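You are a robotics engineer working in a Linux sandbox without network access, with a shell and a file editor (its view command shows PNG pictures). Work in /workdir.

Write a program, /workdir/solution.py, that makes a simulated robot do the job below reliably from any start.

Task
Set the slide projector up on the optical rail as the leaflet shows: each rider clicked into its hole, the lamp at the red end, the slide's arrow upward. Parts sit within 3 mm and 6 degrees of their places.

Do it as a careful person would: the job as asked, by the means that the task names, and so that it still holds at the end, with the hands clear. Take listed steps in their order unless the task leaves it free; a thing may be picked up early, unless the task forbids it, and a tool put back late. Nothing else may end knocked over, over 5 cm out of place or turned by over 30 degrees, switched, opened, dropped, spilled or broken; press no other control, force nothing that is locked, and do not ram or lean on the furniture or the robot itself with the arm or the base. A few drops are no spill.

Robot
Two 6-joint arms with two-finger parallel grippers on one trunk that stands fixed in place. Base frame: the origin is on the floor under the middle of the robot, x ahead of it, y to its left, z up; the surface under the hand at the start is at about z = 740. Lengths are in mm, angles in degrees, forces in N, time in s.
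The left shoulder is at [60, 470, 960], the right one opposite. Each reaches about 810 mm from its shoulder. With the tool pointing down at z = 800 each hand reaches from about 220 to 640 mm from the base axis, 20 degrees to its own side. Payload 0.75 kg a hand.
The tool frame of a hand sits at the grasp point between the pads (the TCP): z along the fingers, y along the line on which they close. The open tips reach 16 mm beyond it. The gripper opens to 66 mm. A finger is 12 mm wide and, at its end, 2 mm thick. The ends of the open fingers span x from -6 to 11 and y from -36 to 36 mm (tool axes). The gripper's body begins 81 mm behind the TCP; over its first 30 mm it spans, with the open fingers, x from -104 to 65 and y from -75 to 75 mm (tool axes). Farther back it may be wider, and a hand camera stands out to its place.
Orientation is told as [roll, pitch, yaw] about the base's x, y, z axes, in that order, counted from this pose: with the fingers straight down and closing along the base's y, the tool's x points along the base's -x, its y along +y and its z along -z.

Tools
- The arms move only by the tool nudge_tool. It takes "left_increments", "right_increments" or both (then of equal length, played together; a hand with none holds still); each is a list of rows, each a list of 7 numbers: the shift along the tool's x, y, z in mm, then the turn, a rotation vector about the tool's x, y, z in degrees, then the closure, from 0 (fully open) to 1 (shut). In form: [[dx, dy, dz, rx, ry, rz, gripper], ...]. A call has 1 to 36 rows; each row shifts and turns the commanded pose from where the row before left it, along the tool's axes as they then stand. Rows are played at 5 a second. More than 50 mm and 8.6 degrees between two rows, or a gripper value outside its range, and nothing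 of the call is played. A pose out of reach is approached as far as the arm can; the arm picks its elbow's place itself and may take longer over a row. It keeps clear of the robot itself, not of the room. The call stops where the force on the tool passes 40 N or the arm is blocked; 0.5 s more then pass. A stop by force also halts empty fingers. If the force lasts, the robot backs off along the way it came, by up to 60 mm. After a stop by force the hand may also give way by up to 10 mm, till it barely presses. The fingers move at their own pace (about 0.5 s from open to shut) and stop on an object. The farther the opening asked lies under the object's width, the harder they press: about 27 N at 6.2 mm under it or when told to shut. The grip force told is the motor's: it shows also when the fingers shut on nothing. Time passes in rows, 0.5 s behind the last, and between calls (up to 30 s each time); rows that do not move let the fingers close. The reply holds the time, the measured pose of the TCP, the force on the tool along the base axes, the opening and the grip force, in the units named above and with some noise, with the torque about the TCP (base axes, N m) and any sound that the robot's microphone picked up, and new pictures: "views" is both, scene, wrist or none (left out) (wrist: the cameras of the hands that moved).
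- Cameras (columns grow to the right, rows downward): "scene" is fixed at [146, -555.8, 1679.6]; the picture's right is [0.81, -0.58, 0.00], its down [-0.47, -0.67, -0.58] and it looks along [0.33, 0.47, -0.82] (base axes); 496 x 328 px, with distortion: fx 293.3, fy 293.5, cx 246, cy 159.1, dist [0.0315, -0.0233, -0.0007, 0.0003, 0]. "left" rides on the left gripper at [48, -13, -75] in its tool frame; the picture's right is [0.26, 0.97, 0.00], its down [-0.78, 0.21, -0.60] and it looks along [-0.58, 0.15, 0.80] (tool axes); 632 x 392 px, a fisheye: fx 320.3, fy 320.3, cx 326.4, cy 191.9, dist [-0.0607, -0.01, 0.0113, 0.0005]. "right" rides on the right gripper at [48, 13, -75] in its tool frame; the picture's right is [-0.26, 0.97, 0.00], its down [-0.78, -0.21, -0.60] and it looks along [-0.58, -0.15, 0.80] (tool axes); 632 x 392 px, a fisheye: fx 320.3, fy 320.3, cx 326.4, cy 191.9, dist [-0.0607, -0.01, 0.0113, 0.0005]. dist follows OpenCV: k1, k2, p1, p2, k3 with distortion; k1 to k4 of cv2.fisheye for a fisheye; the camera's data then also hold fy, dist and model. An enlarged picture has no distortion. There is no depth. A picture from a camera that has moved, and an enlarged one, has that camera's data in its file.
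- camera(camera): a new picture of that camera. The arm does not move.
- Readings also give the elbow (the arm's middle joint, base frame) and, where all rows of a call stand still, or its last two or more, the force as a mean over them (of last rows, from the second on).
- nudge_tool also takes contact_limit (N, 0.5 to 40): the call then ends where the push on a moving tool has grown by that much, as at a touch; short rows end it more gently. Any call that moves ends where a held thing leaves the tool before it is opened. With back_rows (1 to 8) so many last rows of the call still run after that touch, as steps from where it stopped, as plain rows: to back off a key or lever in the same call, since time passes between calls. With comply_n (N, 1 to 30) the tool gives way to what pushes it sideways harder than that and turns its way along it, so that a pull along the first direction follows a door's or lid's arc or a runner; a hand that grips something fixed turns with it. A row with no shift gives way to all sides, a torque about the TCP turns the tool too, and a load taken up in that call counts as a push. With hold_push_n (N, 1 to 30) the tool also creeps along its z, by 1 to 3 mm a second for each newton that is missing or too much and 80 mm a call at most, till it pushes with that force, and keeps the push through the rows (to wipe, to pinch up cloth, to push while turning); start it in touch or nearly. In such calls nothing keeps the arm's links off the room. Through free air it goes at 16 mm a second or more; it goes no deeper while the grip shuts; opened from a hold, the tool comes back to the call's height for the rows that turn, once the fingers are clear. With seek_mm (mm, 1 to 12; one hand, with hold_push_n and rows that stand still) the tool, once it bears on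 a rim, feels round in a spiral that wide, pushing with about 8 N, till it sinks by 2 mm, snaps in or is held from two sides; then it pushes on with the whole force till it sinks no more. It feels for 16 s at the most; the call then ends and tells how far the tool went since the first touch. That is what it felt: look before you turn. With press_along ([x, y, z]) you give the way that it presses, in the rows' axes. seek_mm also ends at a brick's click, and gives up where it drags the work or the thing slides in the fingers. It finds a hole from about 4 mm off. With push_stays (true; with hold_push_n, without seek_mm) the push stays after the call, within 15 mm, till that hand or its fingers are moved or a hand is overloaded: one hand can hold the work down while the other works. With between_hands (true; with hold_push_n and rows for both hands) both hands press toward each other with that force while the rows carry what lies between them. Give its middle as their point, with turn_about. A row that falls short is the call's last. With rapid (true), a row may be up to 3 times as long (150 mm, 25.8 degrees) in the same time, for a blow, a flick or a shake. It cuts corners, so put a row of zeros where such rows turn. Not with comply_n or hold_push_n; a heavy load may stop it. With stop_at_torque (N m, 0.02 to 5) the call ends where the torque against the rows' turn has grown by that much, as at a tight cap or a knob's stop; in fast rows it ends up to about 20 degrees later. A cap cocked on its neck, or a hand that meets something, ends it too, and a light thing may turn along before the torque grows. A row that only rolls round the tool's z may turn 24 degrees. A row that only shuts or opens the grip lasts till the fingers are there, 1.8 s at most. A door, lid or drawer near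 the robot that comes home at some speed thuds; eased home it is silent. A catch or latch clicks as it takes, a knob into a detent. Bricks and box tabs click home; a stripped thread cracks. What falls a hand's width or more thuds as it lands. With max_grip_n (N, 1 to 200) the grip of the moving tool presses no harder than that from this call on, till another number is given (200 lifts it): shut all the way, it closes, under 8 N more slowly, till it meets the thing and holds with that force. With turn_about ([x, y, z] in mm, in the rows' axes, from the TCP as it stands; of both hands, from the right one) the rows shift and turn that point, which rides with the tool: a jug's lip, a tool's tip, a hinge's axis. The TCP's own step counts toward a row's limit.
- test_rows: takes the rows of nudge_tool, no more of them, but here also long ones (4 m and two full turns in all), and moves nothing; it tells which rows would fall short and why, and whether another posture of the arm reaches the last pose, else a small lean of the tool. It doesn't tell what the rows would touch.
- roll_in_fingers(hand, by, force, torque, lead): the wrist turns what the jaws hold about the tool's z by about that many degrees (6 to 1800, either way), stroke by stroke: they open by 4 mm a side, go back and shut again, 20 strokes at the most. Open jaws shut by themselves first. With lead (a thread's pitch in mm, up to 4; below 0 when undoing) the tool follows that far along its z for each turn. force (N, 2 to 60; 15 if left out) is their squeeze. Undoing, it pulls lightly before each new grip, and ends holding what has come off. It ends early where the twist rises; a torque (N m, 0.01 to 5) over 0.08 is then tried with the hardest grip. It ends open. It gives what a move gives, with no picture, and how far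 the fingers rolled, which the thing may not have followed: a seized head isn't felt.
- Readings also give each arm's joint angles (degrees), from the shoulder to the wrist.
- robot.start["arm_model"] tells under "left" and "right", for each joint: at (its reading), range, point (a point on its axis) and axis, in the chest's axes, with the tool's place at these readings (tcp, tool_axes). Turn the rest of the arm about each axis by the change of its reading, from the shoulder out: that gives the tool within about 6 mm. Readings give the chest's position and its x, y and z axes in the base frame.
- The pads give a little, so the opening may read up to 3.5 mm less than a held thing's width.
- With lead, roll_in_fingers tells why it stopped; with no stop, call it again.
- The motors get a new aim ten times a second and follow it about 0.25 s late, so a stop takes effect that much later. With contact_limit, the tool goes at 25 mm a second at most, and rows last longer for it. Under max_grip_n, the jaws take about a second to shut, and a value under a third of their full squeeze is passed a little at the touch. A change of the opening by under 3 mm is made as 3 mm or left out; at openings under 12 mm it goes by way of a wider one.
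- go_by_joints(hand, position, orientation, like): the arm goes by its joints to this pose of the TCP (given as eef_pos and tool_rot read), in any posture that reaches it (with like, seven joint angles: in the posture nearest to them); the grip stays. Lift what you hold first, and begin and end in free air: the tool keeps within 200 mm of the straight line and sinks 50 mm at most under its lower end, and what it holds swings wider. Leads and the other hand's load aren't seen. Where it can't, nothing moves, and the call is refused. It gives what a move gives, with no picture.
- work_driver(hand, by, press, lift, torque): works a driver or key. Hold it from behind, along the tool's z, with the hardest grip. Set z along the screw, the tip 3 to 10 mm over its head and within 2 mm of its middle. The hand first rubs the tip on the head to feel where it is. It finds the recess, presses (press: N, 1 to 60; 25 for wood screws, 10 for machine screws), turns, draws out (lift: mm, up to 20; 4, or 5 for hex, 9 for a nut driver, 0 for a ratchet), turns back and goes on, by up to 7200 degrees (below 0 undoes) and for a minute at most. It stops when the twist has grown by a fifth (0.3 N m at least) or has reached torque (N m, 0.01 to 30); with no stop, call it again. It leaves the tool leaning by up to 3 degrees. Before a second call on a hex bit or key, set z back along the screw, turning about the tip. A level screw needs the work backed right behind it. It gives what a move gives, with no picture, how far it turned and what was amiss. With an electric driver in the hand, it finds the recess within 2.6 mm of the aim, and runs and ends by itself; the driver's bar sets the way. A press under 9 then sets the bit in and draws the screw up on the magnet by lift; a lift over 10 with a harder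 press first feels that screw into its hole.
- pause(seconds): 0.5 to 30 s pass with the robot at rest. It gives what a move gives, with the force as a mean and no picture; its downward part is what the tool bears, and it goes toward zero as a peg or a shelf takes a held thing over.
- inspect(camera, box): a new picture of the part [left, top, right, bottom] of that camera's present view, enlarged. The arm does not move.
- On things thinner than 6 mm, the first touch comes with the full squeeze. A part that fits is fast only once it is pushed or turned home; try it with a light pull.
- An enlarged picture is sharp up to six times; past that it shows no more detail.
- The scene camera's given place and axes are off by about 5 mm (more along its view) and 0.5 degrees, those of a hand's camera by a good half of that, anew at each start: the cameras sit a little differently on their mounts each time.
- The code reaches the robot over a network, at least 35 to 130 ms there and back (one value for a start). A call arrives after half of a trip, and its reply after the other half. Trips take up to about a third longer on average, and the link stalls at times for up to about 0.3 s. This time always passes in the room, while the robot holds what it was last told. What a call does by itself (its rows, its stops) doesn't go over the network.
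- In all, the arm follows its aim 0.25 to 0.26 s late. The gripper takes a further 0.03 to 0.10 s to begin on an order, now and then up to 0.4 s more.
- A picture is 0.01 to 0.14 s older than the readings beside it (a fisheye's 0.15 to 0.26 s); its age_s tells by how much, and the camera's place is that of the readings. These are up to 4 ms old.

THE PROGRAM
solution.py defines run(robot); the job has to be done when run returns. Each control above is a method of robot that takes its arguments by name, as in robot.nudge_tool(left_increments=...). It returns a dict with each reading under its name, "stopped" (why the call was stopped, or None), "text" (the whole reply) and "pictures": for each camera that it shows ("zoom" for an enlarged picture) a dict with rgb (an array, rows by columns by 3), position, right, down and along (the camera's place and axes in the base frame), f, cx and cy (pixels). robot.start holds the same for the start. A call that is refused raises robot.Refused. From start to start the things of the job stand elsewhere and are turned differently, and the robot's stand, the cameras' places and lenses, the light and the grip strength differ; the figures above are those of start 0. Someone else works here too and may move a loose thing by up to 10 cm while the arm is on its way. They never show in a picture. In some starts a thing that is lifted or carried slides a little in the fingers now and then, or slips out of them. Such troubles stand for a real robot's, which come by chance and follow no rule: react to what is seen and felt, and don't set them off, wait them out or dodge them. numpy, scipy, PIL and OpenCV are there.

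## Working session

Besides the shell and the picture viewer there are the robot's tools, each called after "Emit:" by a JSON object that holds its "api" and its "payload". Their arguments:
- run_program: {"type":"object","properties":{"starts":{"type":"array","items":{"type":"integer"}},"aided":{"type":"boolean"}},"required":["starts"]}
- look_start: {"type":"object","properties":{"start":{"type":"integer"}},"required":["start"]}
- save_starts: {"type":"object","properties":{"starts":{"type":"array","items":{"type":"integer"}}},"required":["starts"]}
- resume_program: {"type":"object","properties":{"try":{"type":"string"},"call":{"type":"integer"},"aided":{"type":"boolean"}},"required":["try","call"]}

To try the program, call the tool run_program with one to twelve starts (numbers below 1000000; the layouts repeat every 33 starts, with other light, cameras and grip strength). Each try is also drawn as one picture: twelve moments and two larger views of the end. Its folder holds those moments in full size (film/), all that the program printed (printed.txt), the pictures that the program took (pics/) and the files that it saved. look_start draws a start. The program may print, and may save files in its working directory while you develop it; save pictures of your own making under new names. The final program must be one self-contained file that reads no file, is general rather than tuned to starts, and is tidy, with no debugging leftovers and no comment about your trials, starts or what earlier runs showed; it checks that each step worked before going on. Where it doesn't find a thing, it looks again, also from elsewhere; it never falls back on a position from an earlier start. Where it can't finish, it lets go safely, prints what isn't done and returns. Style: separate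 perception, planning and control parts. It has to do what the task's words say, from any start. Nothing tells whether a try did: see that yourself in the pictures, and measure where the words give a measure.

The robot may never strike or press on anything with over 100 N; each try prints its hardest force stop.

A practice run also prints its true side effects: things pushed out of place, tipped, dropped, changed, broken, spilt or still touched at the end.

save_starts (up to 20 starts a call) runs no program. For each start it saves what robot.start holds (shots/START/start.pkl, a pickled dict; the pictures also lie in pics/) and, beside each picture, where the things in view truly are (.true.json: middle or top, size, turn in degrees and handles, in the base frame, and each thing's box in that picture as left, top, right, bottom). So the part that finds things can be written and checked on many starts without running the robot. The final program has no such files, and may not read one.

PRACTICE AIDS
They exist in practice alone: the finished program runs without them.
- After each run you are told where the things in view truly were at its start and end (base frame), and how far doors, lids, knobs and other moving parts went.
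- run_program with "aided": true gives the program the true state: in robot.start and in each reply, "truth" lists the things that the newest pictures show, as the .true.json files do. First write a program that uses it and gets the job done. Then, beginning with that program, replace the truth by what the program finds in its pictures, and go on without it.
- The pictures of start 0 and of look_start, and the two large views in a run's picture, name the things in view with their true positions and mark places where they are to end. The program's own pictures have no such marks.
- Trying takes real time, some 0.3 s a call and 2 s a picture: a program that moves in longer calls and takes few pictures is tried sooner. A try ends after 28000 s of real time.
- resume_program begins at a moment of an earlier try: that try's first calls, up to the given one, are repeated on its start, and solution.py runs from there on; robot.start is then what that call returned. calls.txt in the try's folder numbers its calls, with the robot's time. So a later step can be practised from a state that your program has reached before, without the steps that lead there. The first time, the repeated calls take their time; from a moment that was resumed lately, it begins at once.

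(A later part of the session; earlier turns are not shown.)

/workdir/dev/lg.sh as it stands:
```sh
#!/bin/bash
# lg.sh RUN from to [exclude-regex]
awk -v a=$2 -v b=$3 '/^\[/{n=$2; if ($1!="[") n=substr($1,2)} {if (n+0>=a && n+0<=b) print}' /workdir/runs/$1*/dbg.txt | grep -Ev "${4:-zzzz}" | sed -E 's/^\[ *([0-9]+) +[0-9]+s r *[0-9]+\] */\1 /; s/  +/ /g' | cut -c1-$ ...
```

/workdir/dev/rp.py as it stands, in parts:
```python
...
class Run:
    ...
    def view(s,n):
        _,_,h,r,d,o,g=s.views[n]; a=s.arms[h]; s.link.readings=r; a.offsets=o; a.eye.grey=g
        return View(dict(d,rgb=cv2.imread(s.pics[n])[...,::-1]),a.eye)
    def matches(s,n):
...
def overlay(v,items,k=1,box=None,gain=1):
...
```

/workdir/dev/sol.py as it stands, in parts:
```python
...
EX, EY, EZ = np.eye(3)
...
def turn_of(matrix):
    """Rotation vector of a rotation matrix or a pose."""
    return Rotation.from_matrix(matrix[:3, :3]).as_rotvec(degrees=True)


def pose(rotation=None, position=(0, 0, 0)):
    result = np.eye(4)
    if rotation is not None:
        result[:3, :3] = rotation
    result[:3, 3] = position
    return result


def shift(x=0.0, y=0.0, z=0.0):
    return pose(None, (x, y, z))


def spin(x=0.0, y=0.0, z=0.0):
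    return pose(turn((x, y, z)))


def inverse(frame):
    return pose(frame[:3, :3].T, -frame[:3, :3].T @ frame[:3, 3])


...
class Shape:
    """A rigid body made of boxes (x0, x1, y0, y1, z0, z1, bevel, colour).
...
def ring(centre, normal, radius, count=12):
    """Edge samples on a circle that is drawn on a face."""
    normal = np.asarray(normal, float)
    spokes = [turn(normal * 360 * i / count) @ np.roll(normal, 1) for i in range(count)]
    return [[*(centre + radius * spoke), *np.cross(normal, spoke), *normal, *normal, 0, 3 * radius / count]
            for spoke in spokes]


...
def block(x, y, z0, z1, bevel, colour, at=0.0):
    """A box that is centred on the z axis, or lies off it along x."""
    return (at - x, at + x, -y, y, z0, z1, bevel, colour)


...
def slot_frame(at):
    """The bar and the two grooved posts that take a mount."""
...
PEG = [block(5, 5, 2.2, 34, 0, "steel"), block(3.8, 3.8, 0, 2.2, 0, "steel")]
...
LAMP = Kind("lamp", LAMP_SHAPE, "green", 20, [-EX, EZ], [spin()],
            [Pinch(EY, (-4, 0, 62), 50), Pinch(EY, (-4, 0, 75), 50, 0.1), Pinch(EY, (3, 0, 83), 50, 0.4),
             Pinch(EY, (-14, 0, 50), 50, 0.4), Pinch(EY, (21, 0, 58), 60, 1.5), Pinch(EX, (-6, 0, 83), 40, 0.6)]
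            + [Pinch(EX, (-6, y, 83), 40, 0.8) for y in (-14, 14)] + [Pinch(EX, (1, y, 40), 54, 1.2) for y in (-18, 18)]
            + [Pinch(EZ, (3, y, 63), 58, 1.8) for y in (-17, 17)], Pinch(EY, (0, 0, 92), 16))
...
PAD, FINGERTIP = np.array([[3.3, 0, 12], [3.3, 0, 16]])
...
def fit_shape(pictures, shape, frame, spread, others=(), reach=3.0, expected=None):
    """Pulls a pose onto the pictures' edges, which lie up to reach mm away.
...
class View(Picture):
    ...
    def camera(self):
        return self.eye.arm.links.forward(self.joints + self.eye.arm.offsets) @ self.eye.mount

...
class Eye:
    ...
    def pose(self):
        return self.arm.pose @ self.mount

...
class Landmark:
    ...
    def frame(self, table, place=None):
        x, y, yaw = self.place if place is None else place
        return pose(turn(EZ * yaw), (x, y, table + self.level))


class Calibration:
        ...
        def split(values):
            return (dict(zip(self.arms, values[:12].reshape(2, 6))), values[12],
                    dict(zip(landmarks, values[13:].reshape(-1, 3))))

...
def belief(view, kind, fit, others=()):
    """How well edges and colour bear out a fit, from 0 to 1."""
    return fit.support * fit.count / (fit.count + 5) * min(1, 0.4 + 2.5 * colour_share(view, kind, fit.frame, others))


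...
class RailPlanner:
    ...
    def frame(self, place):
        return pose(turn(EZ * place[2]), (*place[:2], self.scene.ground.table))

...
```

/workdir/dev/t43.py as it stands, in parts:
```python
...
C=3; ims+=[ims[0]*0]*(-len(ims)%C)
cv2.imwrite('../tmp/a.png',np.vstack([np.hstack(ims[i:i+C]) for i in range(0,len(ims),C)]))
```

View /workdir/tmp/a.png

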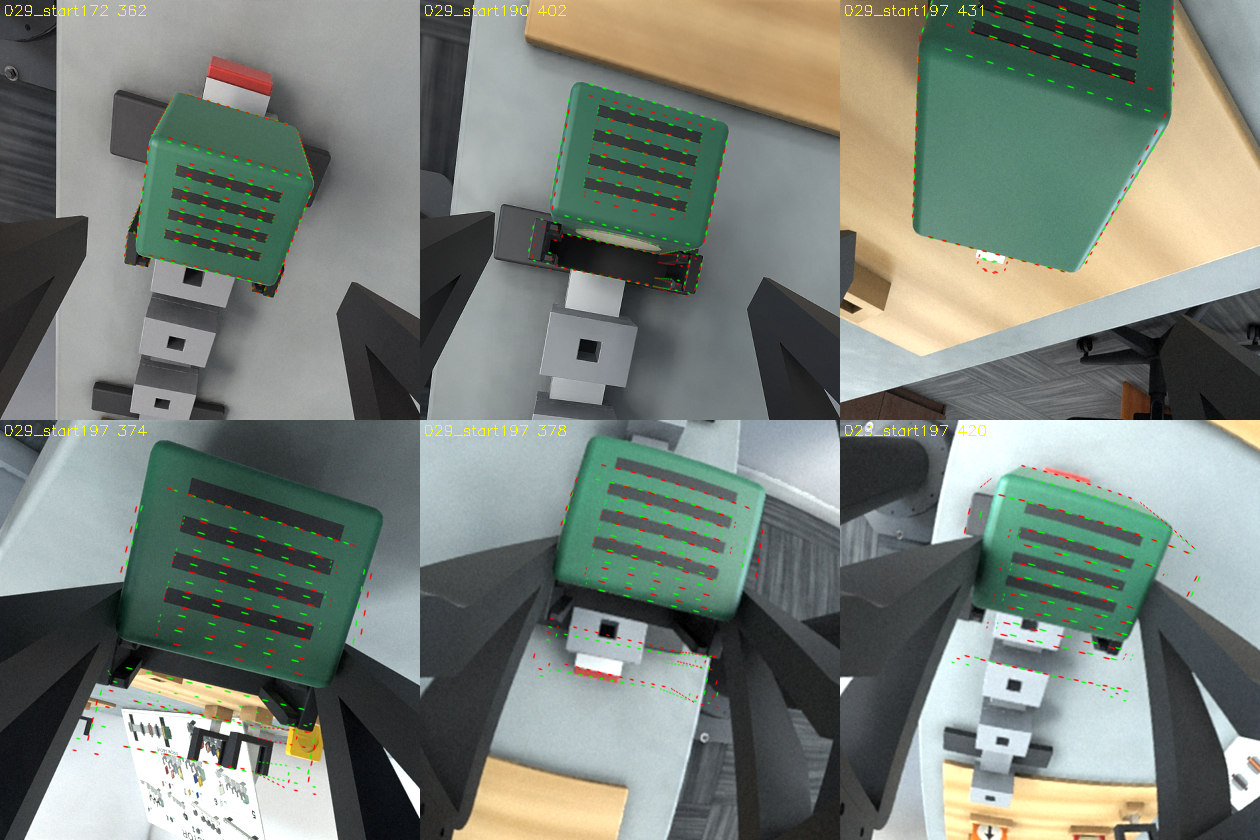

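```bash
cd /workdir && W=170 dev/lg.sh 029_start197 355 440 'move|inch' | head -70; cat src/70_scout.py src/80_hand.py
```

```text
355 lean 2 [ 396.7 -219.2 761.1] F [0.5 0.8 5.3]
355 home True [ 0.4 -0.3 -0.4] F [0.5 0.8 5.3]
356 fingers 48 -> 48.1
357 travel [-1.3 -0.8 -2. ] 0.4 slack [0.03, 0.8, 0.53]
358 match #358 assembly sup 0.95 n 41 [ 0. -0.1 1. -0.1 0.1 -0.1]
358 match #358 rider sup 0.87 n 76 col 0.72 [ 0.1 0. 0.3 -0.3 -0.3 0.2]
358 SEATED rider at station 5 gap 0.0 clicked lean [ 0.4 -0.2]
359 TRUE rider at station 5 5 rid2 [-0.5 0. -0. ] t1 rid3 [-0.5 0.3 -0. ] t1
360 travel [-1.3 0.3 1. ] 0.6 slack [0.03, 0.8, 0.53]
361 fingers 66 -> 65.9
362 travel [ 0.1 0.7 -0.8] 0.3 slack [0.03, 0.8, 0.53]
363 travel [ 0. -0.3 -1.3] 0.6 slack [0.06, 0.8, 0.38]
364 match #364 lamp sup 0.77 n 179 col 0.64 [ 0.4 0.7 -1.3 0. 0.2 0.1]
365 travel [-0.6 0.2 -1.9] 0.6 slack [0.06, 0.8, 0.38]
370 fingers 0 -> 49.2
370 gripped 49.2 pad [-5.4 0.1 74.8]
374 match #374 lamp sup 0.41 n 112 col 0.38 [-1.2 0.8 0.7 0.2 -0.5 -0.1]
374 match #374 lamp sup 0.45 n 58 col 0.49 [-41.3 1. 2.6 0.3 26.1 0.5]
374 match #374 lamp sup 0.33 n 147 col 0.55 [-0.6 -0.3 -1.7 -0.3 -1.2 -0.6]
374 match #374 lamp sup 0.49 n 67 col 0.55 [-0.8 -3.4 -0.1 -3.1 1. -0.6]
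374 TROUBLE the lamp does not sit in the fingers as it should
377 travel [-2.4 0.6 -1. ] 0.6 slack [0.03, 0.74, 0.4]
378 match #378 lamp sup 0.45 n 76 col 0.21 [-5. -4.6 -4.5 -3.2 3.2 2.2]
378 match #378 lamp sup 0.50 n 69 col 0.54 [-54.3 3.7 -0. 1.9 38.6 -0. ]
378 match #378 lamp sup 0.38 n 120 col 0.49 [ 0.7 0.4 11.6 -0.9 -1.5 4.7]
378 match #378 lamp sup 0.62 n 72 col 0.61 [ 14.9 -0.9 2.9 -1.5 -21. 0.3]
378 TROUBLE the lamp does not sit in the fingers as it should
380 travel [-2.1 0.8 -2. ] 0.4 slack [0.03, 0.74, 0.4]
381 match #381 lamp sup 0.46 n 76 col 0.34 [-8.5 2. 1.7 0.8 5.2 -0.3]
381 match #381 lamp sup 0.52 n 66 col 0.67 [-59.7 -3.9 10.9 -2.7 44.5 0.8]
381 match #381 assembly sup 0.70 n 95 [ 1.8 -0.9 -0.3 0. -0.3 0.2]
382 travel [-0.2 -0.3 0.6] 0.2 slack [0.03, 0.74, 0.4]
383 match #383 lamp sup 0.55 n 68 col 0.72 [ 0.1 -6.8 1.4 -4.3 -0.3 -1.5]
383 match #383 assembly sup 0.60 n 74 [-2. -0.4 0.6 -0.2 0.6 -0.2]
384 travel [0.3 0.2 0.5] 0.2 slack [0.03, 0.74, 0.4]
385 match #385 lamp sup 0.53 n 69 col 0.72 [-0. -0.1 -0.2 -0.1 0. 0.1]
385 match #385 assembly sup 0.62 n 79 [ 0. -0.3 -0.4 -0. 0.1 -0. ]
390 offer IN [-0.3 -0.2 15.4] F [-4.4 5.7 0.5] spot [-0.3 -0.2 15.4]
391 match #391 lamp sup 0.58 n 69 col 0.63 [-5. -0.5 -3.8 -0.2 1.2 -0.1]
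394 lean 8 [392.1 53.6 789.1] F [ 4.6 -4.9 10.7]
395 lean 10 [392.1 53.7 789.1] F [ 4.5 -4.6 12.2]
396 lean 12 [392.1 53.5 789.2] F [-0.1 -0.4 11.8]
397 lean 14 [392.1 53.3 789.1] F [ 5.1 -4.8 15.2]
398 lean 2 [391. 55.7 787.3] F [ 1.2 -1.6 -0.5]
398 home True [-0.2 -3.5 8.8] F [ 1.2 -1.6 -0.5]
399 fingers 66 -> 65.9
400 travel [-0.3 -1. -0.5] 0.4 slack [0.04, 0.74, 0.5]
401 match #401 assembly sup 0.88 n 43 [-0.4 0.3 -0.3 -0.2 -0.1 0. ]
401 match #401 lamp sup 0.44 n 100 col 0.26 [ 0.3 0.3 -4.8 -1.1 0. 0.6]
401 TROUBLE the lamp at station 1 is not in its seat
402 travel [ 0.1 0.3 -2.4] 0.6 slack [0.04, 0.74, 0.5]
403 recognise #403 lamp 0.47 [434. 44.9 772.7] tilt 170
403 recognise #403 lamp 0.64 [386. 75.5 818.1] tilt 16
403 recognise #403 lamp 0.47 [378.6 76.2 836.2] tilt 14
403 match #403 lamp sup 0.31 n 138 col 0.71 [-2.7 2.4 -2.3 0.6 3.1 -4. ]
404 travel [-0. 1. -1.5] 0.4 slack [0.04, 0.74, 0.5]
405 recognise #405 lamp 0.47 [392.8 56.5 797.3] tilt 9
405 recognise #405 lamp 0.72 [385.5 74.8 817.7] tilt 17
405 recognise #405 lamp 0.64 [387.6 50.7 827.4] tilt 70
405 match #405 lamp sup 0.74 n 194 col 0.71 [ 0.4 1.5 -0.2 1.2 -1.3 1. ]
405 PUT lamp [385.4 74.9 817.8] tilt 17
406 travel [-0.1 1.7 1.4] 0.4 slack [0.04, 0.74, 0.5]
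407 match #407 lamp sup 0.88 n 68 col 0.59 [ 0.6 0.3 0.2 -0.1 0.5 0.1]
408 travel [-1.3 1. -1.9] 0.5 slack [0.04, 0.74, 0.5]
414 fingers 0 -> 49.2
414 gripped 49.2 pad [-4.7 -1.1 62.1]
418 match #418 lamp sup 0.77 n 58 col 0.67 [-0.6 -1.3 -2.7 -0.4 -0.3 -0.4]
419 travel [-0.9 1.4 5.4] 0.2 slack [0.04, 0.74, 0.42]
420 match #420 lamp sup 0.49 n 53 col 0.73 [ 0.2 2.2 -2.3 1. -0.2 -1.1]
420 match #420 lamp sup 0.52 n 53 col 0.60 [-11.9 0.2 2.5 -0.4 16.4 -1.7]
class Mover:
    """Takes one arm at a time across the table, with the other one parked."""

    PARK = [12, -5, 92, 0, 108, 0]

    def __init__(self, arms, scene):
        self.arms, self.scene = arms, scene
        self.away = list(arms)
        self.hold = None

    def move(self, arm, frame, opening=FULL_OPENING):
        """Moves an arm to a pose. Empty fingers take the opening while they are high above everything."""
        for other in [other for other in self.away if other is not arm]:
            self.park(other)
        self.away = [arm]
        self.fly(arm, frame, opening)

    def park(self, arm):
        self.fly(arm, arm.links.forward(self.PARK), FULL_OPENING)
        self.away = [other for other in self.away if other is not arm]

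    def fly(self, arm, frame, opening):
        skin = gripper_skin(arm.opening)
        if self.scene.ground is None:
            frames = [frame]
        elif self.hold and self.hold.arm is arm:
            load = apply(inverse(self.hold.grasp), self.hold.part.kind.shape.corners)
            frames = route(arm, Obstacles(self.scene, self.hold.part), frame, np.vstack([skin, *load]))
        else:
            frames = route(arm, Obstacles(self.scene), frame, np.vstack([skin, gripper_skin(opening)]))
            if abs(arm.opening - opening) > 2:
                arm.travel(frames[:-1])
                arm.set_fingers(opening)
                frames = frames[-1:]
        arm.travel(frames, rest=1)


class Scout:
    """Moves the hand cameras about to find things."""

    LOOKOUTS = ((10, -22), (10, 3), (30, 0), (30, -22), (50, -15), (50, 5))
    OTHER_LOOKOUTS = ((18, 15), (18, -10), (40, -10), (40, 15), (58, -5))
    SIDES = ((25, 15), (-35, 20), (70, 5))

    def __init__(self, mover):
        self.mover, self.arms, self.scene = mover, mover.arms, mover.scene
        self.calibration = Calibration(self.arms)

    def look_round(self, arm, lookouts):
        views = []
        for swivel, tilt in lookouts:
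            self.mover.move(arm, arm.links.forward([swivel, -5, 92, 0, 93 - tilt, 0]))
            views.append(arm.eye.glance())
        return views

    def go_to_see(self, arm, target, bearing, tilt, distance):
        obstacles = self.scene.ground and Obstacles(self.scene, self.mover.hold and self.mover.hold.part)
        self.mover.move(arm, viewpoint(arm, obstacles, target, bearing, tilt, distance))

    def spot_rail(self, views, landmark):
        """The last of these overviews that shows the bare rail, with the fit."""
        for view in views[::-1]:
            for guess in guess_rail(view, self.calibration.table):
                guesses = [turned_like(guess, landmark.frame(0))] if landmark else [guess @ half for half in HALF_TURNS]
                fit = find_rail(view, RAIL_SHAPE, guesses, 2.5)
                if shows_rail(view, RAIL_SHAPE, fit) and (fit.count > 170 or colour_share(view, RAIL, fit.frame) > 0.1):
                    return view, fit
        return None

    def calibrate(self, arm, views, landmark=None):
        """Finds the arm's joint offsets from the rail, seen from several sides. Adds these views to the others."""
        sighting = (self.spot_rail(views, landmark)
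                    or self.spot_rail(self.look_round(arm, self.OTHER_LOOKOUTS), landmark))
        if sighting is None:
            raise Trouble("the rail was not found")
        view, fit = sighting
        calibration, landmark = self.calibration, landmark or Landmark(fit.frame, 0)
        calibration.add(view, landmark, fit)
        for bearing, tilt in ((60, 30), (0, 10), (-60, 30)):
            self.go_to_see(arm, landmark.frame(calibration.table)[:3, 3] + 17 * EZ, bearing, tilt, 300)
            views.append(arm.eye.glance())
            fit = find_rail(views[-1], RAIL_SHAPE, [landmark.frame(calibration.table)], 2)
            if shows_rail(views[-1], RAIL_SHAPE, fit):
                calibration.add(views[-1], landmark, fit)
        return landmark

    def survey(self):
        views, landmark = [], None
        for arm in self.arms:
            own = self.look_round(arm, self.LOOKOUTS)
            arm.eye.grey = table_colour(own, self.calibration.table)
            landmark = self.calibrate(arm, own, landmark)
            views += own
        frames = [landmark.frame(self.calibration.table) @ half for half in HALF_TURNS]
        redness = [sum(colour_share(view, RAIL, frame) ** 2 for view in views) for frame in frames]
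        if np.ptp(redness) < 0.1:
            raise Trouble("the rail's red end was not found")
        self.scene.ground = Ground(views, self.calibration.table)
        self.scene.place_rail(frames[np.argmax(redness)])
        self.find_lost(views, 3)

    def examine(self, kind, place, guesses=()):
        """Looks closely at a place, from several sides unless one look is plain. Notes a lost part that is there."""
        arm, scene = nearest_arm(self.arms, place), self.scene
        proof = 0
        for bearing, tilt in self.SIDES:
            self.go_to_see(arm, place, bearing, tilt, 270)
            view, others = arm.eye.study(place, kind.shape.radius + 35), scene.neighbours(place)
            found = [recognise(view, kind, place, floor, others) for floor in scene.floors(place)]
            for guess in guesses:
                fit = view.match(kind.shape, guess, [6, 6, 6, 6, 6, 6], others)
                found.append((belief(view, kind, fit, others) + proof, fit.frame))
            score, frame = max(((score * is_possible(kind.shape, frame, scene.ground.table, others), frame)
                                for score, frame in found), key=lambda entry: entry[0])
            place, guesses = apply(frame, kind.shape.middle), [frame]
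            if score < 0.45 or any(part.encloses(kind, frame) for part in scene.parts if not part.lost):
                return
            if score > CERTAIN:
                scene.discover(kind, heed_arrow(view, kind, frame))
                return
            proof = (CERTAIN - LIKELY) * (score > LIKELY)

    def find_lost(self, views, spare, near=None):
        """Examines the likeliest places for the lost parts, a few more of them than parts are lost."""
        scene, tried = self.scene, []
        for _ in range(1 + spare):
            leads = []
            for kind, count in Counter(part.kind for part in scene.parts if part.lost).items():
                places = (place for place in propose(views, kind, scene.ground, scene.solids(), near)
                          if all(other is not kind or length(spot[:2] - place[:2]) > 25 for other, spot in tried))
                leads += [(kind, place) for place in itertools.islice(places, count)]
            tried += leads
            side = next(iter(self.mover.away), self.arms[0]).side
            for kind, place in sorted(leads, key=lambda lead: -side * lead[1][1]):
                self.examine(kind, place)

    def search_for(self, part):
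        """Looks for a lost part: under where it was last, round about, in its own seat, and then all over."""
        scene, shape, views = self.scene, part.kind.shape, []
        if part.frame is not None:
            fallen = lay(shape, part.frame[:3, :3], part.middle, scene.floors(part.middle)[0])
            for guess in [*scene.seats_near(part, part.frame), fallen]:
                if part.lost:
                    self.examine(part.kind, apply(guess, shape.middle), [guess])
            place = apply(fallen, shape.middle)
            for bearing in (-40, 40) if part.lost else ():
                arm = nearest_arm(self.arms, place)
                self.go_to_see(arm, place, bearing, 0, 380)
                views.append(arm.eye.glance())
            if views:
                self.find_lost(views, 2, place)
        for seat in scene.seats:
            if part.lost and seat.kind is part.kind and scene.is_ready(seat) and not scene.occupant(seat):
                home = scene.rail.frame @ seat.frame
                self.examine(part.kind, apply(home, shape.middle), [home])
        if part.lost:
            self.find_lost([view for arm in self.arms for view in self.look_round(arm, self.OTHER_LOOKOUTS)], 4)
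        part.sought = True

    def measure_rail(self, view):
        """Notes the rail's place if this overview shows it, also if it has been moved a long way."""
        scene, last = self.scene, self.scene.rail.frame
        shape = scene.assembly(spin(), scene.mounted())
        nearby = [last @ spin(z=yaw) for yaw in (-8, 0, 8)]
        farther = [[turned_like(guess, last)] for guess in guess_rail(view, scene.ground.table)]
        for guesses in (nearby, *farther):
            fit = find_rail(view, shape, guesses, 1.5)
            if shows_rail(view, shape, fit):
                scene.place_rail(fit.frame)
                return

    def check_column(self, arm, parts):
        """Checks from beside the rail that the parts at one station are in their seats, and notes how they lean."""
        scene, corners = self.scene, np.vstack([part.corners for part in parts])
        doubted = [part for part in parts if not part.clicked]
        square = wrap(2 * (heading(scene.rail.frame[:3, 1]) - heading(parts[0].middle - arm.links.shoulder))) / 2
        for aside in (25, 55, -20):
            if not doubted:
                return
            self.go_to_see(arm, corners.mean(0), square - np.sign(square) * aside, 20, 270)
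            view = arm.eye.study(corners, 15)
            whole, offset = find_column(view, scene, parts[0].seat)
            frames = {part: offset @ part.frame if part in parts else part.frame for part in scene.mounted()}
            for part in list(doubted):
                others = [(other.kind.shape, frame) for other, frame in frames.items() if other is not part]
                fit = view.match(part.kind.shape, frames[part], spread_at(part.twist, [1, 1, 2, 1, 1, 1]), others)
                if belief(view, part.kind, fit, others) > PLAUSIBLE:
                    doubted.remove(part)
            if whole.support > PLAUSIBLE:
                [part for part in parts if part.kind is not FILTER][-1].up = whole.frame[:3, 2]
        for part in doubted:
            scene.lose(part)

    def audit(self):
        """Measures the rail's place anew with a free hand, and checks that all that was put on it is still there."""
        scene, hold = self.scene, self.mover.hold
        arms = sorted((arm for arm in self.arms if not (hold and hold.arm is arm)),
                      key=lambda arm: arm not in self.mover.away)
        scene.rail.lost = True
        for arm, bearing in itertools.product(arms, (0, 40, -40)):
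            if scene.rail.lost:
                self.go_to_see(arm, scene.rail.middle, bearing, 10, 360)
                self.measure_rail(arm.eye.glance())
        if scene.rail.lost:
            raise Trouble("the rail was not found")
        columns = filter(None, map(scene.column, range(len(HOLES))))
< truncated lines 277-306 >
..., [6, 6, 6, 2, 2, 2.5], [14, 14, 14, 8, 8, 8])
        arm.travel([part.frame @ hold.grasp @ shift(z=-STAND_OFF + 5)], 12, rest=1)
        tight = opening_for(hold.width) - hold.width < 12
        if tight:
            self.sight(arm, part, [1.5, 1.5, 1.5, 1, 1, 1])
        for back in (30, 22, 14, 7, 0, 0, 0) if tight else (27, 14, 5, 0, 0, 0):
            target = apply(part.frame @ hold.grasp, PAD - back * EZ)
            arm.inch(PAD, target, (1, 1, 0.7))
            if back == 0 and (length(apply(arm.pose, PAD) - target) < 2 or arm.touches):
                break
        hold.grasp = inverse(part.frame) @ arm.pose
        arm.set_fingers(0)
        if not -4 < arm.opening - hold.width < 2.5 or arm.opening < 1.2:
            self.release(arm, hold.width)
            raise Trouble(f"the fingers did not close right on the {part.kind.name}")
        part.setbacks[arm, hold.pinch] -= 1

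    def pick(self, hold):
        arm, part = hold.arm, hold.part
        self.grip(hold)
        self.scene.empty_stands += part.stands
        rise = part.kind.entry + 8 if part.seat else 26
        self.mover.hold, part.seat = hold, None
        self.shift_load(apply(arm.pose, self.tip), np.linspace(0, rise, 4)[1:], rest=1)
        self.weigh_up(arm.eye.study(self.load_corners(), 8))

    @property
    def tip(self):
        """The middle of the held part's foot, in the tool frame."""
        hold = self.mover.hold
        return (inverse(hold.grasp) @ hold.foot)[:3, 3]

    def height_over(self, point):
        return apply(self.mover.hold.arm.pose, self.tip)[2] - point[2]

    def load_corners(self):
        hold = self.mover.hold
        hold.part.frame = hold.arm.pose @ inverse(hold.grasp)
        return hold.part.corners

    def shift_load(self, base, heights, rest=0):
        """Takes the held part's foot to these heights over a point, one after the other."""
        for index, height in enumerate(heights, 1):
            self.mover.hold.arm.inch(self.tip, base + height * EZ, rest=rest * (index == len(heights)))

    def has_load(self):
        hold = self.mover.hold
        return hold is not None and hold.arm.opening > max(hold.width - 5, 1.2)

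    def weigh_up(self, view):
        """Measures how the held part sits in the fingers."""
        hold = self.mover.hold
        arm, part, others = hold.arm, hold.part, self.scene.neighbours(hold.part.middle, hold.part)
        firm, slipped = [2, 1.5, min(2, hold.width / 6), 2, 3, 2], [6, 2, 6, 4, 14, 4]
        for pivot, deviations in ((0, firm), (0, slipped), (-45, slipped), (45, slipped)) if self.has_load() else ():
            held = spin(y=pivot) @ shift(*-PAD) @ inverse(hold.grasp)
            fit = view.match(part.kind.shape, arm.pose @ shift(*PAD) @ held, spread_at(held, deviations), others)
            swung = angle_apart(arm.pose, fit.frame @ hold.grasp) > 15
            if belief(view, part.kind, fit, others) > (LIKELY if swung else PLAUSIBLE):
                part.frame, hold.grasp = fit.frame, inverse(fit.frame) @ arm.pose
                return
        raise Trouble(f"the {part.kind.name} does not sit in the fingers as it should")

    def release(self, arm, width):
        self.mover.hold = None
        arm.set_fingers(opening_for(width))
        self.back_off(arm)

    @staticmethod
    def back_off(arm):
        arm.travel([arm.links.pulled_in(arm.pose @ shift(z=-back)) for back in (15, 30, STAND_OFF + 10)], 16, rest=1)

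    def set_down(self, frame):
        hold = self.mover.hold
        self.mover.move(hold.arm, shift(z=30) @ frame @ hold.grasp)
        self.weigh_up(hold.arm.eye.study(self.load_corners(), 8))
        hold.arm.travel([shift(z=18) @ frame @ hold.grasp], 12)
        self.lower(apply(frame, hold.part.kind.shape.corners)[..., 2].min())

    def lower(self, floor):
        """Lets the held part straight down to this height and lets go of it."""
        hold = self.mover.hold
        drop = self.load_corners()[:, 2].min() - floor
        base = apply(hold.arm.pose, self.tip) - drop * EZ
        for height in (min(drop, 10), 3, -2, -2, -2):
            self.shift_load(base, [height])
            if hold.arm.touches or self.height_over(base) < 0.5:
                break
        self.load_corners()
        self.release(hold.arm, hold.width)

    def haul(self, hold, frames):
        """Carries the rail along these poses, just clear of the table."""
        arm, rail = hold.arm, hold.part
        planned = rail.frame
        self.grip(hold)
        grasps = [blend(inverse(planned) @ arm.pose, hold.grasp, share) for share in np.linspace(0, 1, len(frames))]
        try:
            arm.travel([shift(z=15) @ frame @ grasp for frame, grasp in zip(frames, grasps)], 14)
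            for height in (6, -1):
                if not arm.touches:
                    arm.inch(PAD, np.r_[apply(arm.pose, PAD)[:2], apply(frames[-1] @ hold.grasp, PAD)[2] + height])
            arm.lean(0, PAD)
        finally:
            self.scene.place_rail(arm.pose @ inverse(hold.grasp))
            self.scene.lose(rail)
            self.release(arm, hold.width)


class Fitter(Handler):
    """Seats parts on the rail."""

    PROBES = 6

    def find_seat(self, view, seat, part, expected=None):
        """Measures a seat's pose with a part over it.

        The whole assembly is fitted; then, as pegs have some play, also the part that bears a slot alone.
        """
        scene, host = self.scene, self.scene.host(seat)
        deviations = [5, 5, 1.5, 0.4, 0.4, 1.5] if expected is None else [1.5, 1.5, 1, 0.4, 0.4, 0.6]
        fit = view.match(scene.assembly(seat.frame, scene.mounted(part)), scene.rail.frame @ seat.frame
                         if expected is None else expected, deviations, [(part.kind.shape, part.frame)])
        if fit.count < 25 and expected is None:
            raise Trouble(f"the place of the {seat.name} is hidden")
        if fit.count > 25 and fit.support < (0.45 if expected is None else FAINT):
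            scene.lose(scene.rail)
            raise Trouble("the rail is not where it was")
        scene.place_rail(fit.frame @ inverse(seat.frame))
        if host.kind in (LAMP, HOLDER):
            fit = view.match(scene.assembly(seat.frame, [host]), fit.frame, [1.2, 1.2, 1, 1, 1.5, 0.8],
                             scene.neighbours(fit.frame[:3, 3], host))
            if fit.count > 25 and fit.support < FAINT:
                scene.lose(scene.rail)
                raise Trouble(f"the {host.kind.name} is not where it was")
        return fit.frame

    def line_up(self, seat, expected=None):
        """Measures the held part and its seat in one picture. Gives the seat's pose."""
        hold = self.mover.hold
        corners, eye = self.load_corners(), hold.arm.eye
        view = eye.glance() if expected is None else eye.study([*corners, expected[:3, 3] - 20 * EZ], 20)
        self.weigh_up(view)
        return self.find_seat(view, seat, hold.part, expected)

    def offer(self, goal, entry, slope):
        """Lowers the held part, steering all the way, till it is in the seat's mouth or bears on something.

        Gives the spot at which its foot came down.
        """
        arm, gap, drag = self.mover.hold.arm, self.height_over(goal) - entry, 1.5
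        for _ in range(8):
            gap = 2.5 + 0.55 * (gap - 2.5)
            self.shift_load(goal + max(gap - 5, 0) * (slope - EZ), [entry + gap])
            spot = apply(arm.pose, self.tip)
            gap, drag = min(gap, spot[2] - goal[2] - entry), np.clip(arm.push, drag, 4)
            if arm.push > 7 and self.height_over(goal) > entry + 8:
                return spot
            if gap < 1 or gap < 7 and arm.touches or gap < 5 and length((spot - goal)[:2]) < 0.7:
                break
        for _ in range(4):
            self.shift_load(goal, [max(self.height_over(goal) - 4.5, entry - 5.5)])
            if not arm.touches:
                spot = apply(arm.pose, self.tip)
            if self.height_over(goal) < entry - 4 or arm.push > drag + 4:
                break
        for force in (9, 12):
            if entry - 4.5 < self.height_over(goal) < entry - 0.7:
                arm.lean(force, self.tip)
        return spot

    def has_entered(self, goal, home):
        """Whether the held part is in its seat's mouth, rather than on the rim, beside it or swung aside."""
        arm, part = self.mover.hold.arm, self.mover.hold.part
        if self.height_over(goal) > part.kind.entry - 2.5 or length((apply(arm.pose, self.tip) - goal)[:2]) > 7:
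            return False
        if part.kind is RIDER:
            return True
        self.weigh_up(arm.eye.study(self.load_corners(), 8))
        return angle_apart(home, part.frame) < 10

    @staticmethod
    def bear_down(arm, point, most, spot=None):
        """Pushes down with up to this force, till something clicks or gives no more. Tells how far it gave.

        Given a spot, the push also draws a little toward it.
        """
        heights, shortfall = [], 0
        for share in (0.45, 0.75, 1, 1, 1, 1):
            way = -EZ if spot is None else np.r_[np.clip((spot - apply(arm.pose, point))[:2] / 25, -0.2, 0.2), -1]
            arm.lean(share * most + shortfall, point, way)
            heights.append(apply(arm.pose, point)[2])
            missing = share * most - arm.push
            if arm.heard_click:
                arm.lean(share * most + shortfall, point, way)
            if arm.heard_click or (len(heights) > 2 and missing < 3 and heights[-2] - heights[-1] < 0.3):
                break
            if len(heights) > 1 and heights[-2] - heights[-1] < 1:
                shortfall += np.clip(0.6 * missing, -4, 5)
        arm.lean(2, point)
        return heights[0] - apply(arm.pose, point)[2]

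    def push_home(self, goal):
        """Slides the held part down its seat. Tells whether it is in so far that it must not be pulled out again."""
        arm, part = self.mover.hold.arm, self.mover.hold.part
        if part.kind is RIDER:
            give = 0 if arm.heard_click else self.bear_down(arm, self.tip, 29)
            return arm.heard_click or give > 1 or self.height_over(goal) < 6
        for _ in range(7):
            self.shift_load(goal, [max(self.height_over(goal) - 7, -1)])
            if self.height_over(goal) < 1 or arm.push > 8:
                break
        for force in (8, 10) if part.kind is FILTER else (8, 10, 12, 14):
            if force == 8 or self.height_over(goal) > 1.5:
                arm.lean(force, self.tip)
        arm.lean(2, self.tip)
        return self.height_over(goal) < part.kind.entry - 7

    def hover(self, stop, place):
        """Holds the part still and square over its seat. Gives the seat's pose, measured anew."""
        hold = self.mover.hold
        for height in (HOVER + 3, HOVER):
            above = shift(z=hold.part.kind.entry) @ place @ shift(*height * stop.seat.slope)
            hold.arm.travel([above @ stop.twist @ hold.grasp], 10, rest=1)
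            place = self.line_up(stop.seat, place)
            if angle_apart(place @ stop.twist, hold.part.frame) < 1.6:
                break
        return place

    def insert(self, stop):
        """Puts the held part into a seat, probing round its mouth if need be, and lets go of it."""
        scene, hold, seat, twist = self.scene, self.mover.hold, stop.seat, stop.twist
        arm, part, entry = hold.arm, hold.part, hold.part.kind.entry
        hold.foot, misses = inverse(twist), []
        self.mover.move(arm, shift(z=entry + HOVER + 16) @ stop.frame @ hold.grasp)
        place = self.line_up(seat)
        for _ in range(self.PROBES):
            place, arm.heard_click = self.hover(stop, place), False
            goal = apply(place, (*next_probe(misses), 0))
            x, y, _ = apply(inverse(place), self.offer(goal, entry, scene.rail.frame[:3, :3] @ seat.slope))
            entered = self.has_entered(goal, place @ twist)
            if entered and self.push_home(goal):
                break
            misses.append((x, y) if part.kind is not RIDER else (x, np.nan) if entered else (np.nan, y))
            self.shift_load(apply(arm.pose, self.tip), [12, HOVER + 14])
        else:
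            raise Trouble(f"the {seat.name} did not go in")
        if self.height_over(goal) < -5 and not arm.heard_click:
            scene.lose(scene.rail)
            raise Trouble(f"nothing held the {seat.name} up")
        part.seat, part.twist, part.gap, part.presses = seat, twist, self.height_over(goal), 0
        scene.settle(part)
        self.release(arm, hold.width)
        self.confirm(arm, part)

    def press(self, hold):
        """Presses a part home with the fingertips on its crown, harder each time. One that leans is drawn upright."""
        scene, arm, part = self.scene, hold.arm, hold.part
        tip = apply(inverse(part.twist @ hold.grasp), hold.pinch.point)
        part.presses += 1
        self.mover.move(arm, shift(z=50) @ part.frame @ hold.grasp)
        view = arm.eye.study(np.vstack([piece.corners for piece in scene.column(part.seat.station)]), 15)
        fit, offset = find_column(view, scene, part.seat)
        if fit.support < PLAUSIBLE:
            scene.lose(scene.rail)
            raise Trouble(f"the {part.seat.name} is not where it was")
        crown = apply(offset @ part.frame @ hold.grasp, tip)
        arm.set_fingers(hold.width)
        arm.heard_click = False
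        for gap in (32, 18, 8, 3, -1):
            arm.inch(tip, crown + gap * EZ)
        overhang = (fit.frame[:3, 2] - EZ) * (crown[2] - fit.frame[2, 3])
        force = {RIDER: 28, FILTER: 8}.get(part.kind, 24 if part.leans else 16) + 4 * part.presses
        self.bear_down(arm, tip, min(force, 34), crown - overhang - np.clip(overhang, -2, 2))
        self.back_off(arm)
        arm.set_fingers(FULL_OPENING)
        self.confirm(arm, part)

    def confirm(self, arm, part):
        """Checks by its click or in a picture that a part is in its seat, how far down, and if a rider is level."""
        scene, seat, twist = self.scene, part.seat, part.twist
        if part.kind is RIDER and arm.heard_click:
            part.clicked, part.gap = True, 0
        view = arm.eye.study([*part.corners, apply(scene.rail.frame @ seat.frame, -20 * EZ)], 30)
        place, gap = self.find_seat(view, seat, part), max(part.gap, 0)
        others = [(scene.assembly(seat.frame, scene.mounted(part)), place)]
        fit = view.match(part.kind.shape, shift(z=gap / 2) @ place @ twist,
                         spread_at(twist, [1, 1, 3 + gap / 4, 2, 2, 2]), others)
        if not part.clicked and belief(view, part.kind, fit, others) > PLAUSIBLE:
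            scene.put(part, scene.rail.frame @ seat.frame @ inverse(place) @ heed_arrow(view, part.kind, fit.frame))
        elif not part.clicked:
            scene.lose(part)
        if part.seat is not seat:
            raise Trouble(f"the {seat.name} is not in its seat")
        part.up = fit.frame[:3, 2] if part.kind is RIDER else EZ
```

```bash
cd /workdir/dev && cat > t44.py <<'E'
"""brute-force the best fit of held lamp"""
from rp import *
K=LAMP; ims=[]; S=420; rng=np.random.default_rng(0)
PLAIN=Shape(slot_frame(21) + PEG + [block(20, 25, 34, 92, 3, "green", -6)], [ring((14.2, 0, 67), EX, 16, 20)])
for spec in sys.argv[1:]:
    r,ns=spec.split(':'); R=Run(r)
    for n in map(int,ns.split(',')):
        v=R.view(n); m=[m for m in R.matches(n) if m.name==K.name][0]; arm=v.eye.arm; B=inverse(v.camera); O=[(a,B@b) for a,b in m.others]
        res=[]
        for i in range(120):
            piv,dx,dz=rng.uniform(-40,40),rng.uniform(-14,14),rng.uniform(-10,14)
            F=arm.pose@shift(*PAD)@shift(dx,0,dz)@spin(y=piv)@shift(*-PAD)@inverse(arm.pose)@m.frame
            f=fit_shape([v],K.shape,B@F,[8,8,8,6,10,6],O,2.0); f.frame=v.camera@f.frame
            res.append((f.support*f.count/(f.count+20),f))
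        res.sort(key=lambda e:-e[0])
        for s,f in res[:3]:
            d=inverse(shift(*PAD))@inverse(arm.pose)@f.frame@inverse(m.frame)@arm.pose@shift(*PAD)
            g=fit_shape([v],PLAIN,B@f.frame,[8,8,8,6,10,6],O,1.0)
            print(r,n,'sup %.2f n %d bel %.2f'%(f.support,f.count,belief(v,K,f,m.others)),'in-hand shift',d[:3,3],'turn',turn_of(d[:3,:3]),'plain %.2f'%g.support,g.count)
        f=res[0][1]
        k=S/v.rgb.shape[0]; im=overlay(v,[(K.shape,m.frame,m.others),(K.shape,f.frame,m.others)],k,gain=1.3); w=im.shape[1]; im=cv2.resize(im[:,max(0,(w-S)//2):][:,:S],(S,S)); cv2.putText(im,f'{r} {n}',(3,15),0,.5,(0,255,255)); ims.append(im)
C=3; ims+=[ims[0]*0]*(-len(ims)%C)
cv2.imwrite('../tmp/a.png',np.vstack([np.hstack(ims[i:i+C]) for i in range(0,len(ims),C)]))
E
time python3 t44.py 029_start197:374,378,420 029_start172:342,344; W=170 ./lg.sh 029_start197 420 450 'move|inch' | head -50
```

```text
029_start197 374 sup 0.94 n 141 bel 0.90 in-hand shift [10.52  0.67  9.39] turn [-0.26 20.66 -0.3 ] plain 0.91 85
029_start197 374 sup 0.67 n 140 bel 0.65 in-hand shift [9.96 0.57 8.64] turn [-0.2  17.75  0.  ] plain 0.91 84
029_start197 374 sup 0.54 n 132 bel 0.52 in-hand shift [12.26  0.85 11.33] turn [-1.   28.27 -0.78] plain 0.53 60
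029_start197 378 sup 0.69 n 134 bel 0.66 in-hand shift [9.81 0.32 9.02] turn [-0.1  16.3   0.15] plain 0.55 78
029_start197 378 sup 0.57 n 111 bel 0.55 in-hand shift [6.36 0.43 9.31] turn [-0.53 29.46 -0.39] plain 0.55 58
029_start197 378 sup 0.57 n 101 bel 0.55 in-hand shift [ 8.66 -0.47  7.54] turn [ 2.31 34.51  0.94] plain 0.59 48
029_start197 420 sup 0.48 n 104 bel 0.45 in-hand shift [ 0.66 -0.61  2.71] turn [1.54 6.08 2.37] plain 0.58 57
029_start197 420 sup 0.45 n 112 bel 0.43 in-hand shift [-6.79 -0.19  7.78] turn [ 0.1  11.95  1.53] plain 0.47 59
029_start197 420 sup 0.42 n 136 bel 0.40 in-hand shift [-13.35  -1.11  12.61] turn [  2.38 -33.93   1.12] plain 0.31 81
029_start172 342 sup 0.88 n 112 bel 0.84 in-hand shift [-0.08 -0.37  7.53] turn [-0.78  1.21 -0.29] plain 0.79 60
029_start172 342 sup 0.61 n 106 bel 0.59 in-hand shift [ 0.07 -0.12  0.75] turn [-0.47  4.81 -0.03] plain 0.71 56
029_start172 342 sup 0.51 n 115 bel 0.49 in-hand shift [8.67 0.05 6.96] turn [-1.46  3.9  -0.41] plain 0.38 63
029_start172 344 sup 0.87 n 115 bel 0.84 in-hand shift [0.44 0.32 4.99] turn [ 0.75 -4.04  0.17] plain 0.79 63
029_start172 344 sup 0.62 n 117 bel 0.59 in-hand shift [0.41 0.14 5.07] turn [ 1.04 -4.01  0.44] plain 0.79 63
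029_start172 344 sup 0.52 n 120 bel 0.50 in-hand shift [-2.98  0.23  7.91] turn [ 0.4  -6.98  0.16] plain 0.36 65
420 match #420 lamp sup 0.49 n 53 col 0.73 [ 0.2 2.2 -2.3 1. -0.2 -1.1]
420 match #420 lamp sup 0.52 n 53 col 0.60 [-11.9 0.2 2.5 -0.4 16.4 -1.7]
420 match #420 lamp sup 0.44 n 71 col 0.78 [-55.3 3.9 7.3 4.4 45.5 -2.9]
420 match #420 lamp sup 0.53 n 64 col 0.56 [ 48.1 2.8 6.1 4.1 -37.4 0.8]
420 TROUBLE the lamp does not sit in the fingers as it should
422 travel [-1.8 1.2 -0.3] 0.5 slack [0.04, 0.74, 0.42]
424 fingers 66 -> 65.9
425 travel [ 0.8 -0.1 0.6] 0.2 slack [0.03, 0.74, 0.42]
426 travel [ 0.9 0.1 -1.5] 0.3 slack [0.03, 0.74, 0.42]
427 recognise #427 lamp 0.60 [460.7 213. 772.4] tilt 90
427 match #427 lamp sup 0.28 n 150 col 0.03 [ 9.9 -2.8 0. 11.4 2.8 3.2]
428 travel [-0.8 -0.7 1.1] 0.2 slack [0.03, 0.74, 0.42]
429 recognise #429 lamp 0.79 [459.9 211.6 773.5] tilt 93
429 match #429 lamp sup 0.78 n 152 col 0.97 [-0.5 -1.3 -0.3 0.1 -0.1 0.3]
429 PUT lamp [459.9 211.6 773.5] tilt 93
430 travel [-9.3 7.4 3.4] 0.9 slack [0.03, 0.74, 0.42]
431 match #431 lamp sup 0.81 n 62 col 0.90 [ 1.5 -0.1 -2.4 -0.1 -2.9 0.1]
432 travel [-2.3 1.3 -2.2] 1.0 slack [0.03, 0.74, 0.42]
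437 fingers 0 -> 49.2
437 gripped 49.2 pad [-13.7 -0.4 50. ]
441 match #441 lamp sup 0.78 n 59 col 0.72 [-0.1 -1.1 0.3 -0.3 0. -0.1]
442 travel [-0.9 0.1 -4.9] 0.5 slack [0.03, 0.74, 0.42]
443 match #443 lamp sup 0.73 n 47 col 0.95 [-1.5 0.2 -1.3 0.2 2.4 0.2]
443 match #443 assembly sup 0.75 n 85 [ 2.9 1.3 0.6 0.1 -0.5 0.6]
444 travel [-2.1 2. -4.3] 1.0 slack [0.03, 0.74, 0.42]
445 match #445 lamp sup 0.77 n 61 col 0.92 [-0.2 0.2 0.2 0.3 -0.1 -0.2]
445 match #445 assembly sup 0.82 n 121 [-0.1 -0.5 -0.1 -0.1 -0. -0.4]
real	0m10.931s
user	0m11.026s
sys	0m0.100s
```

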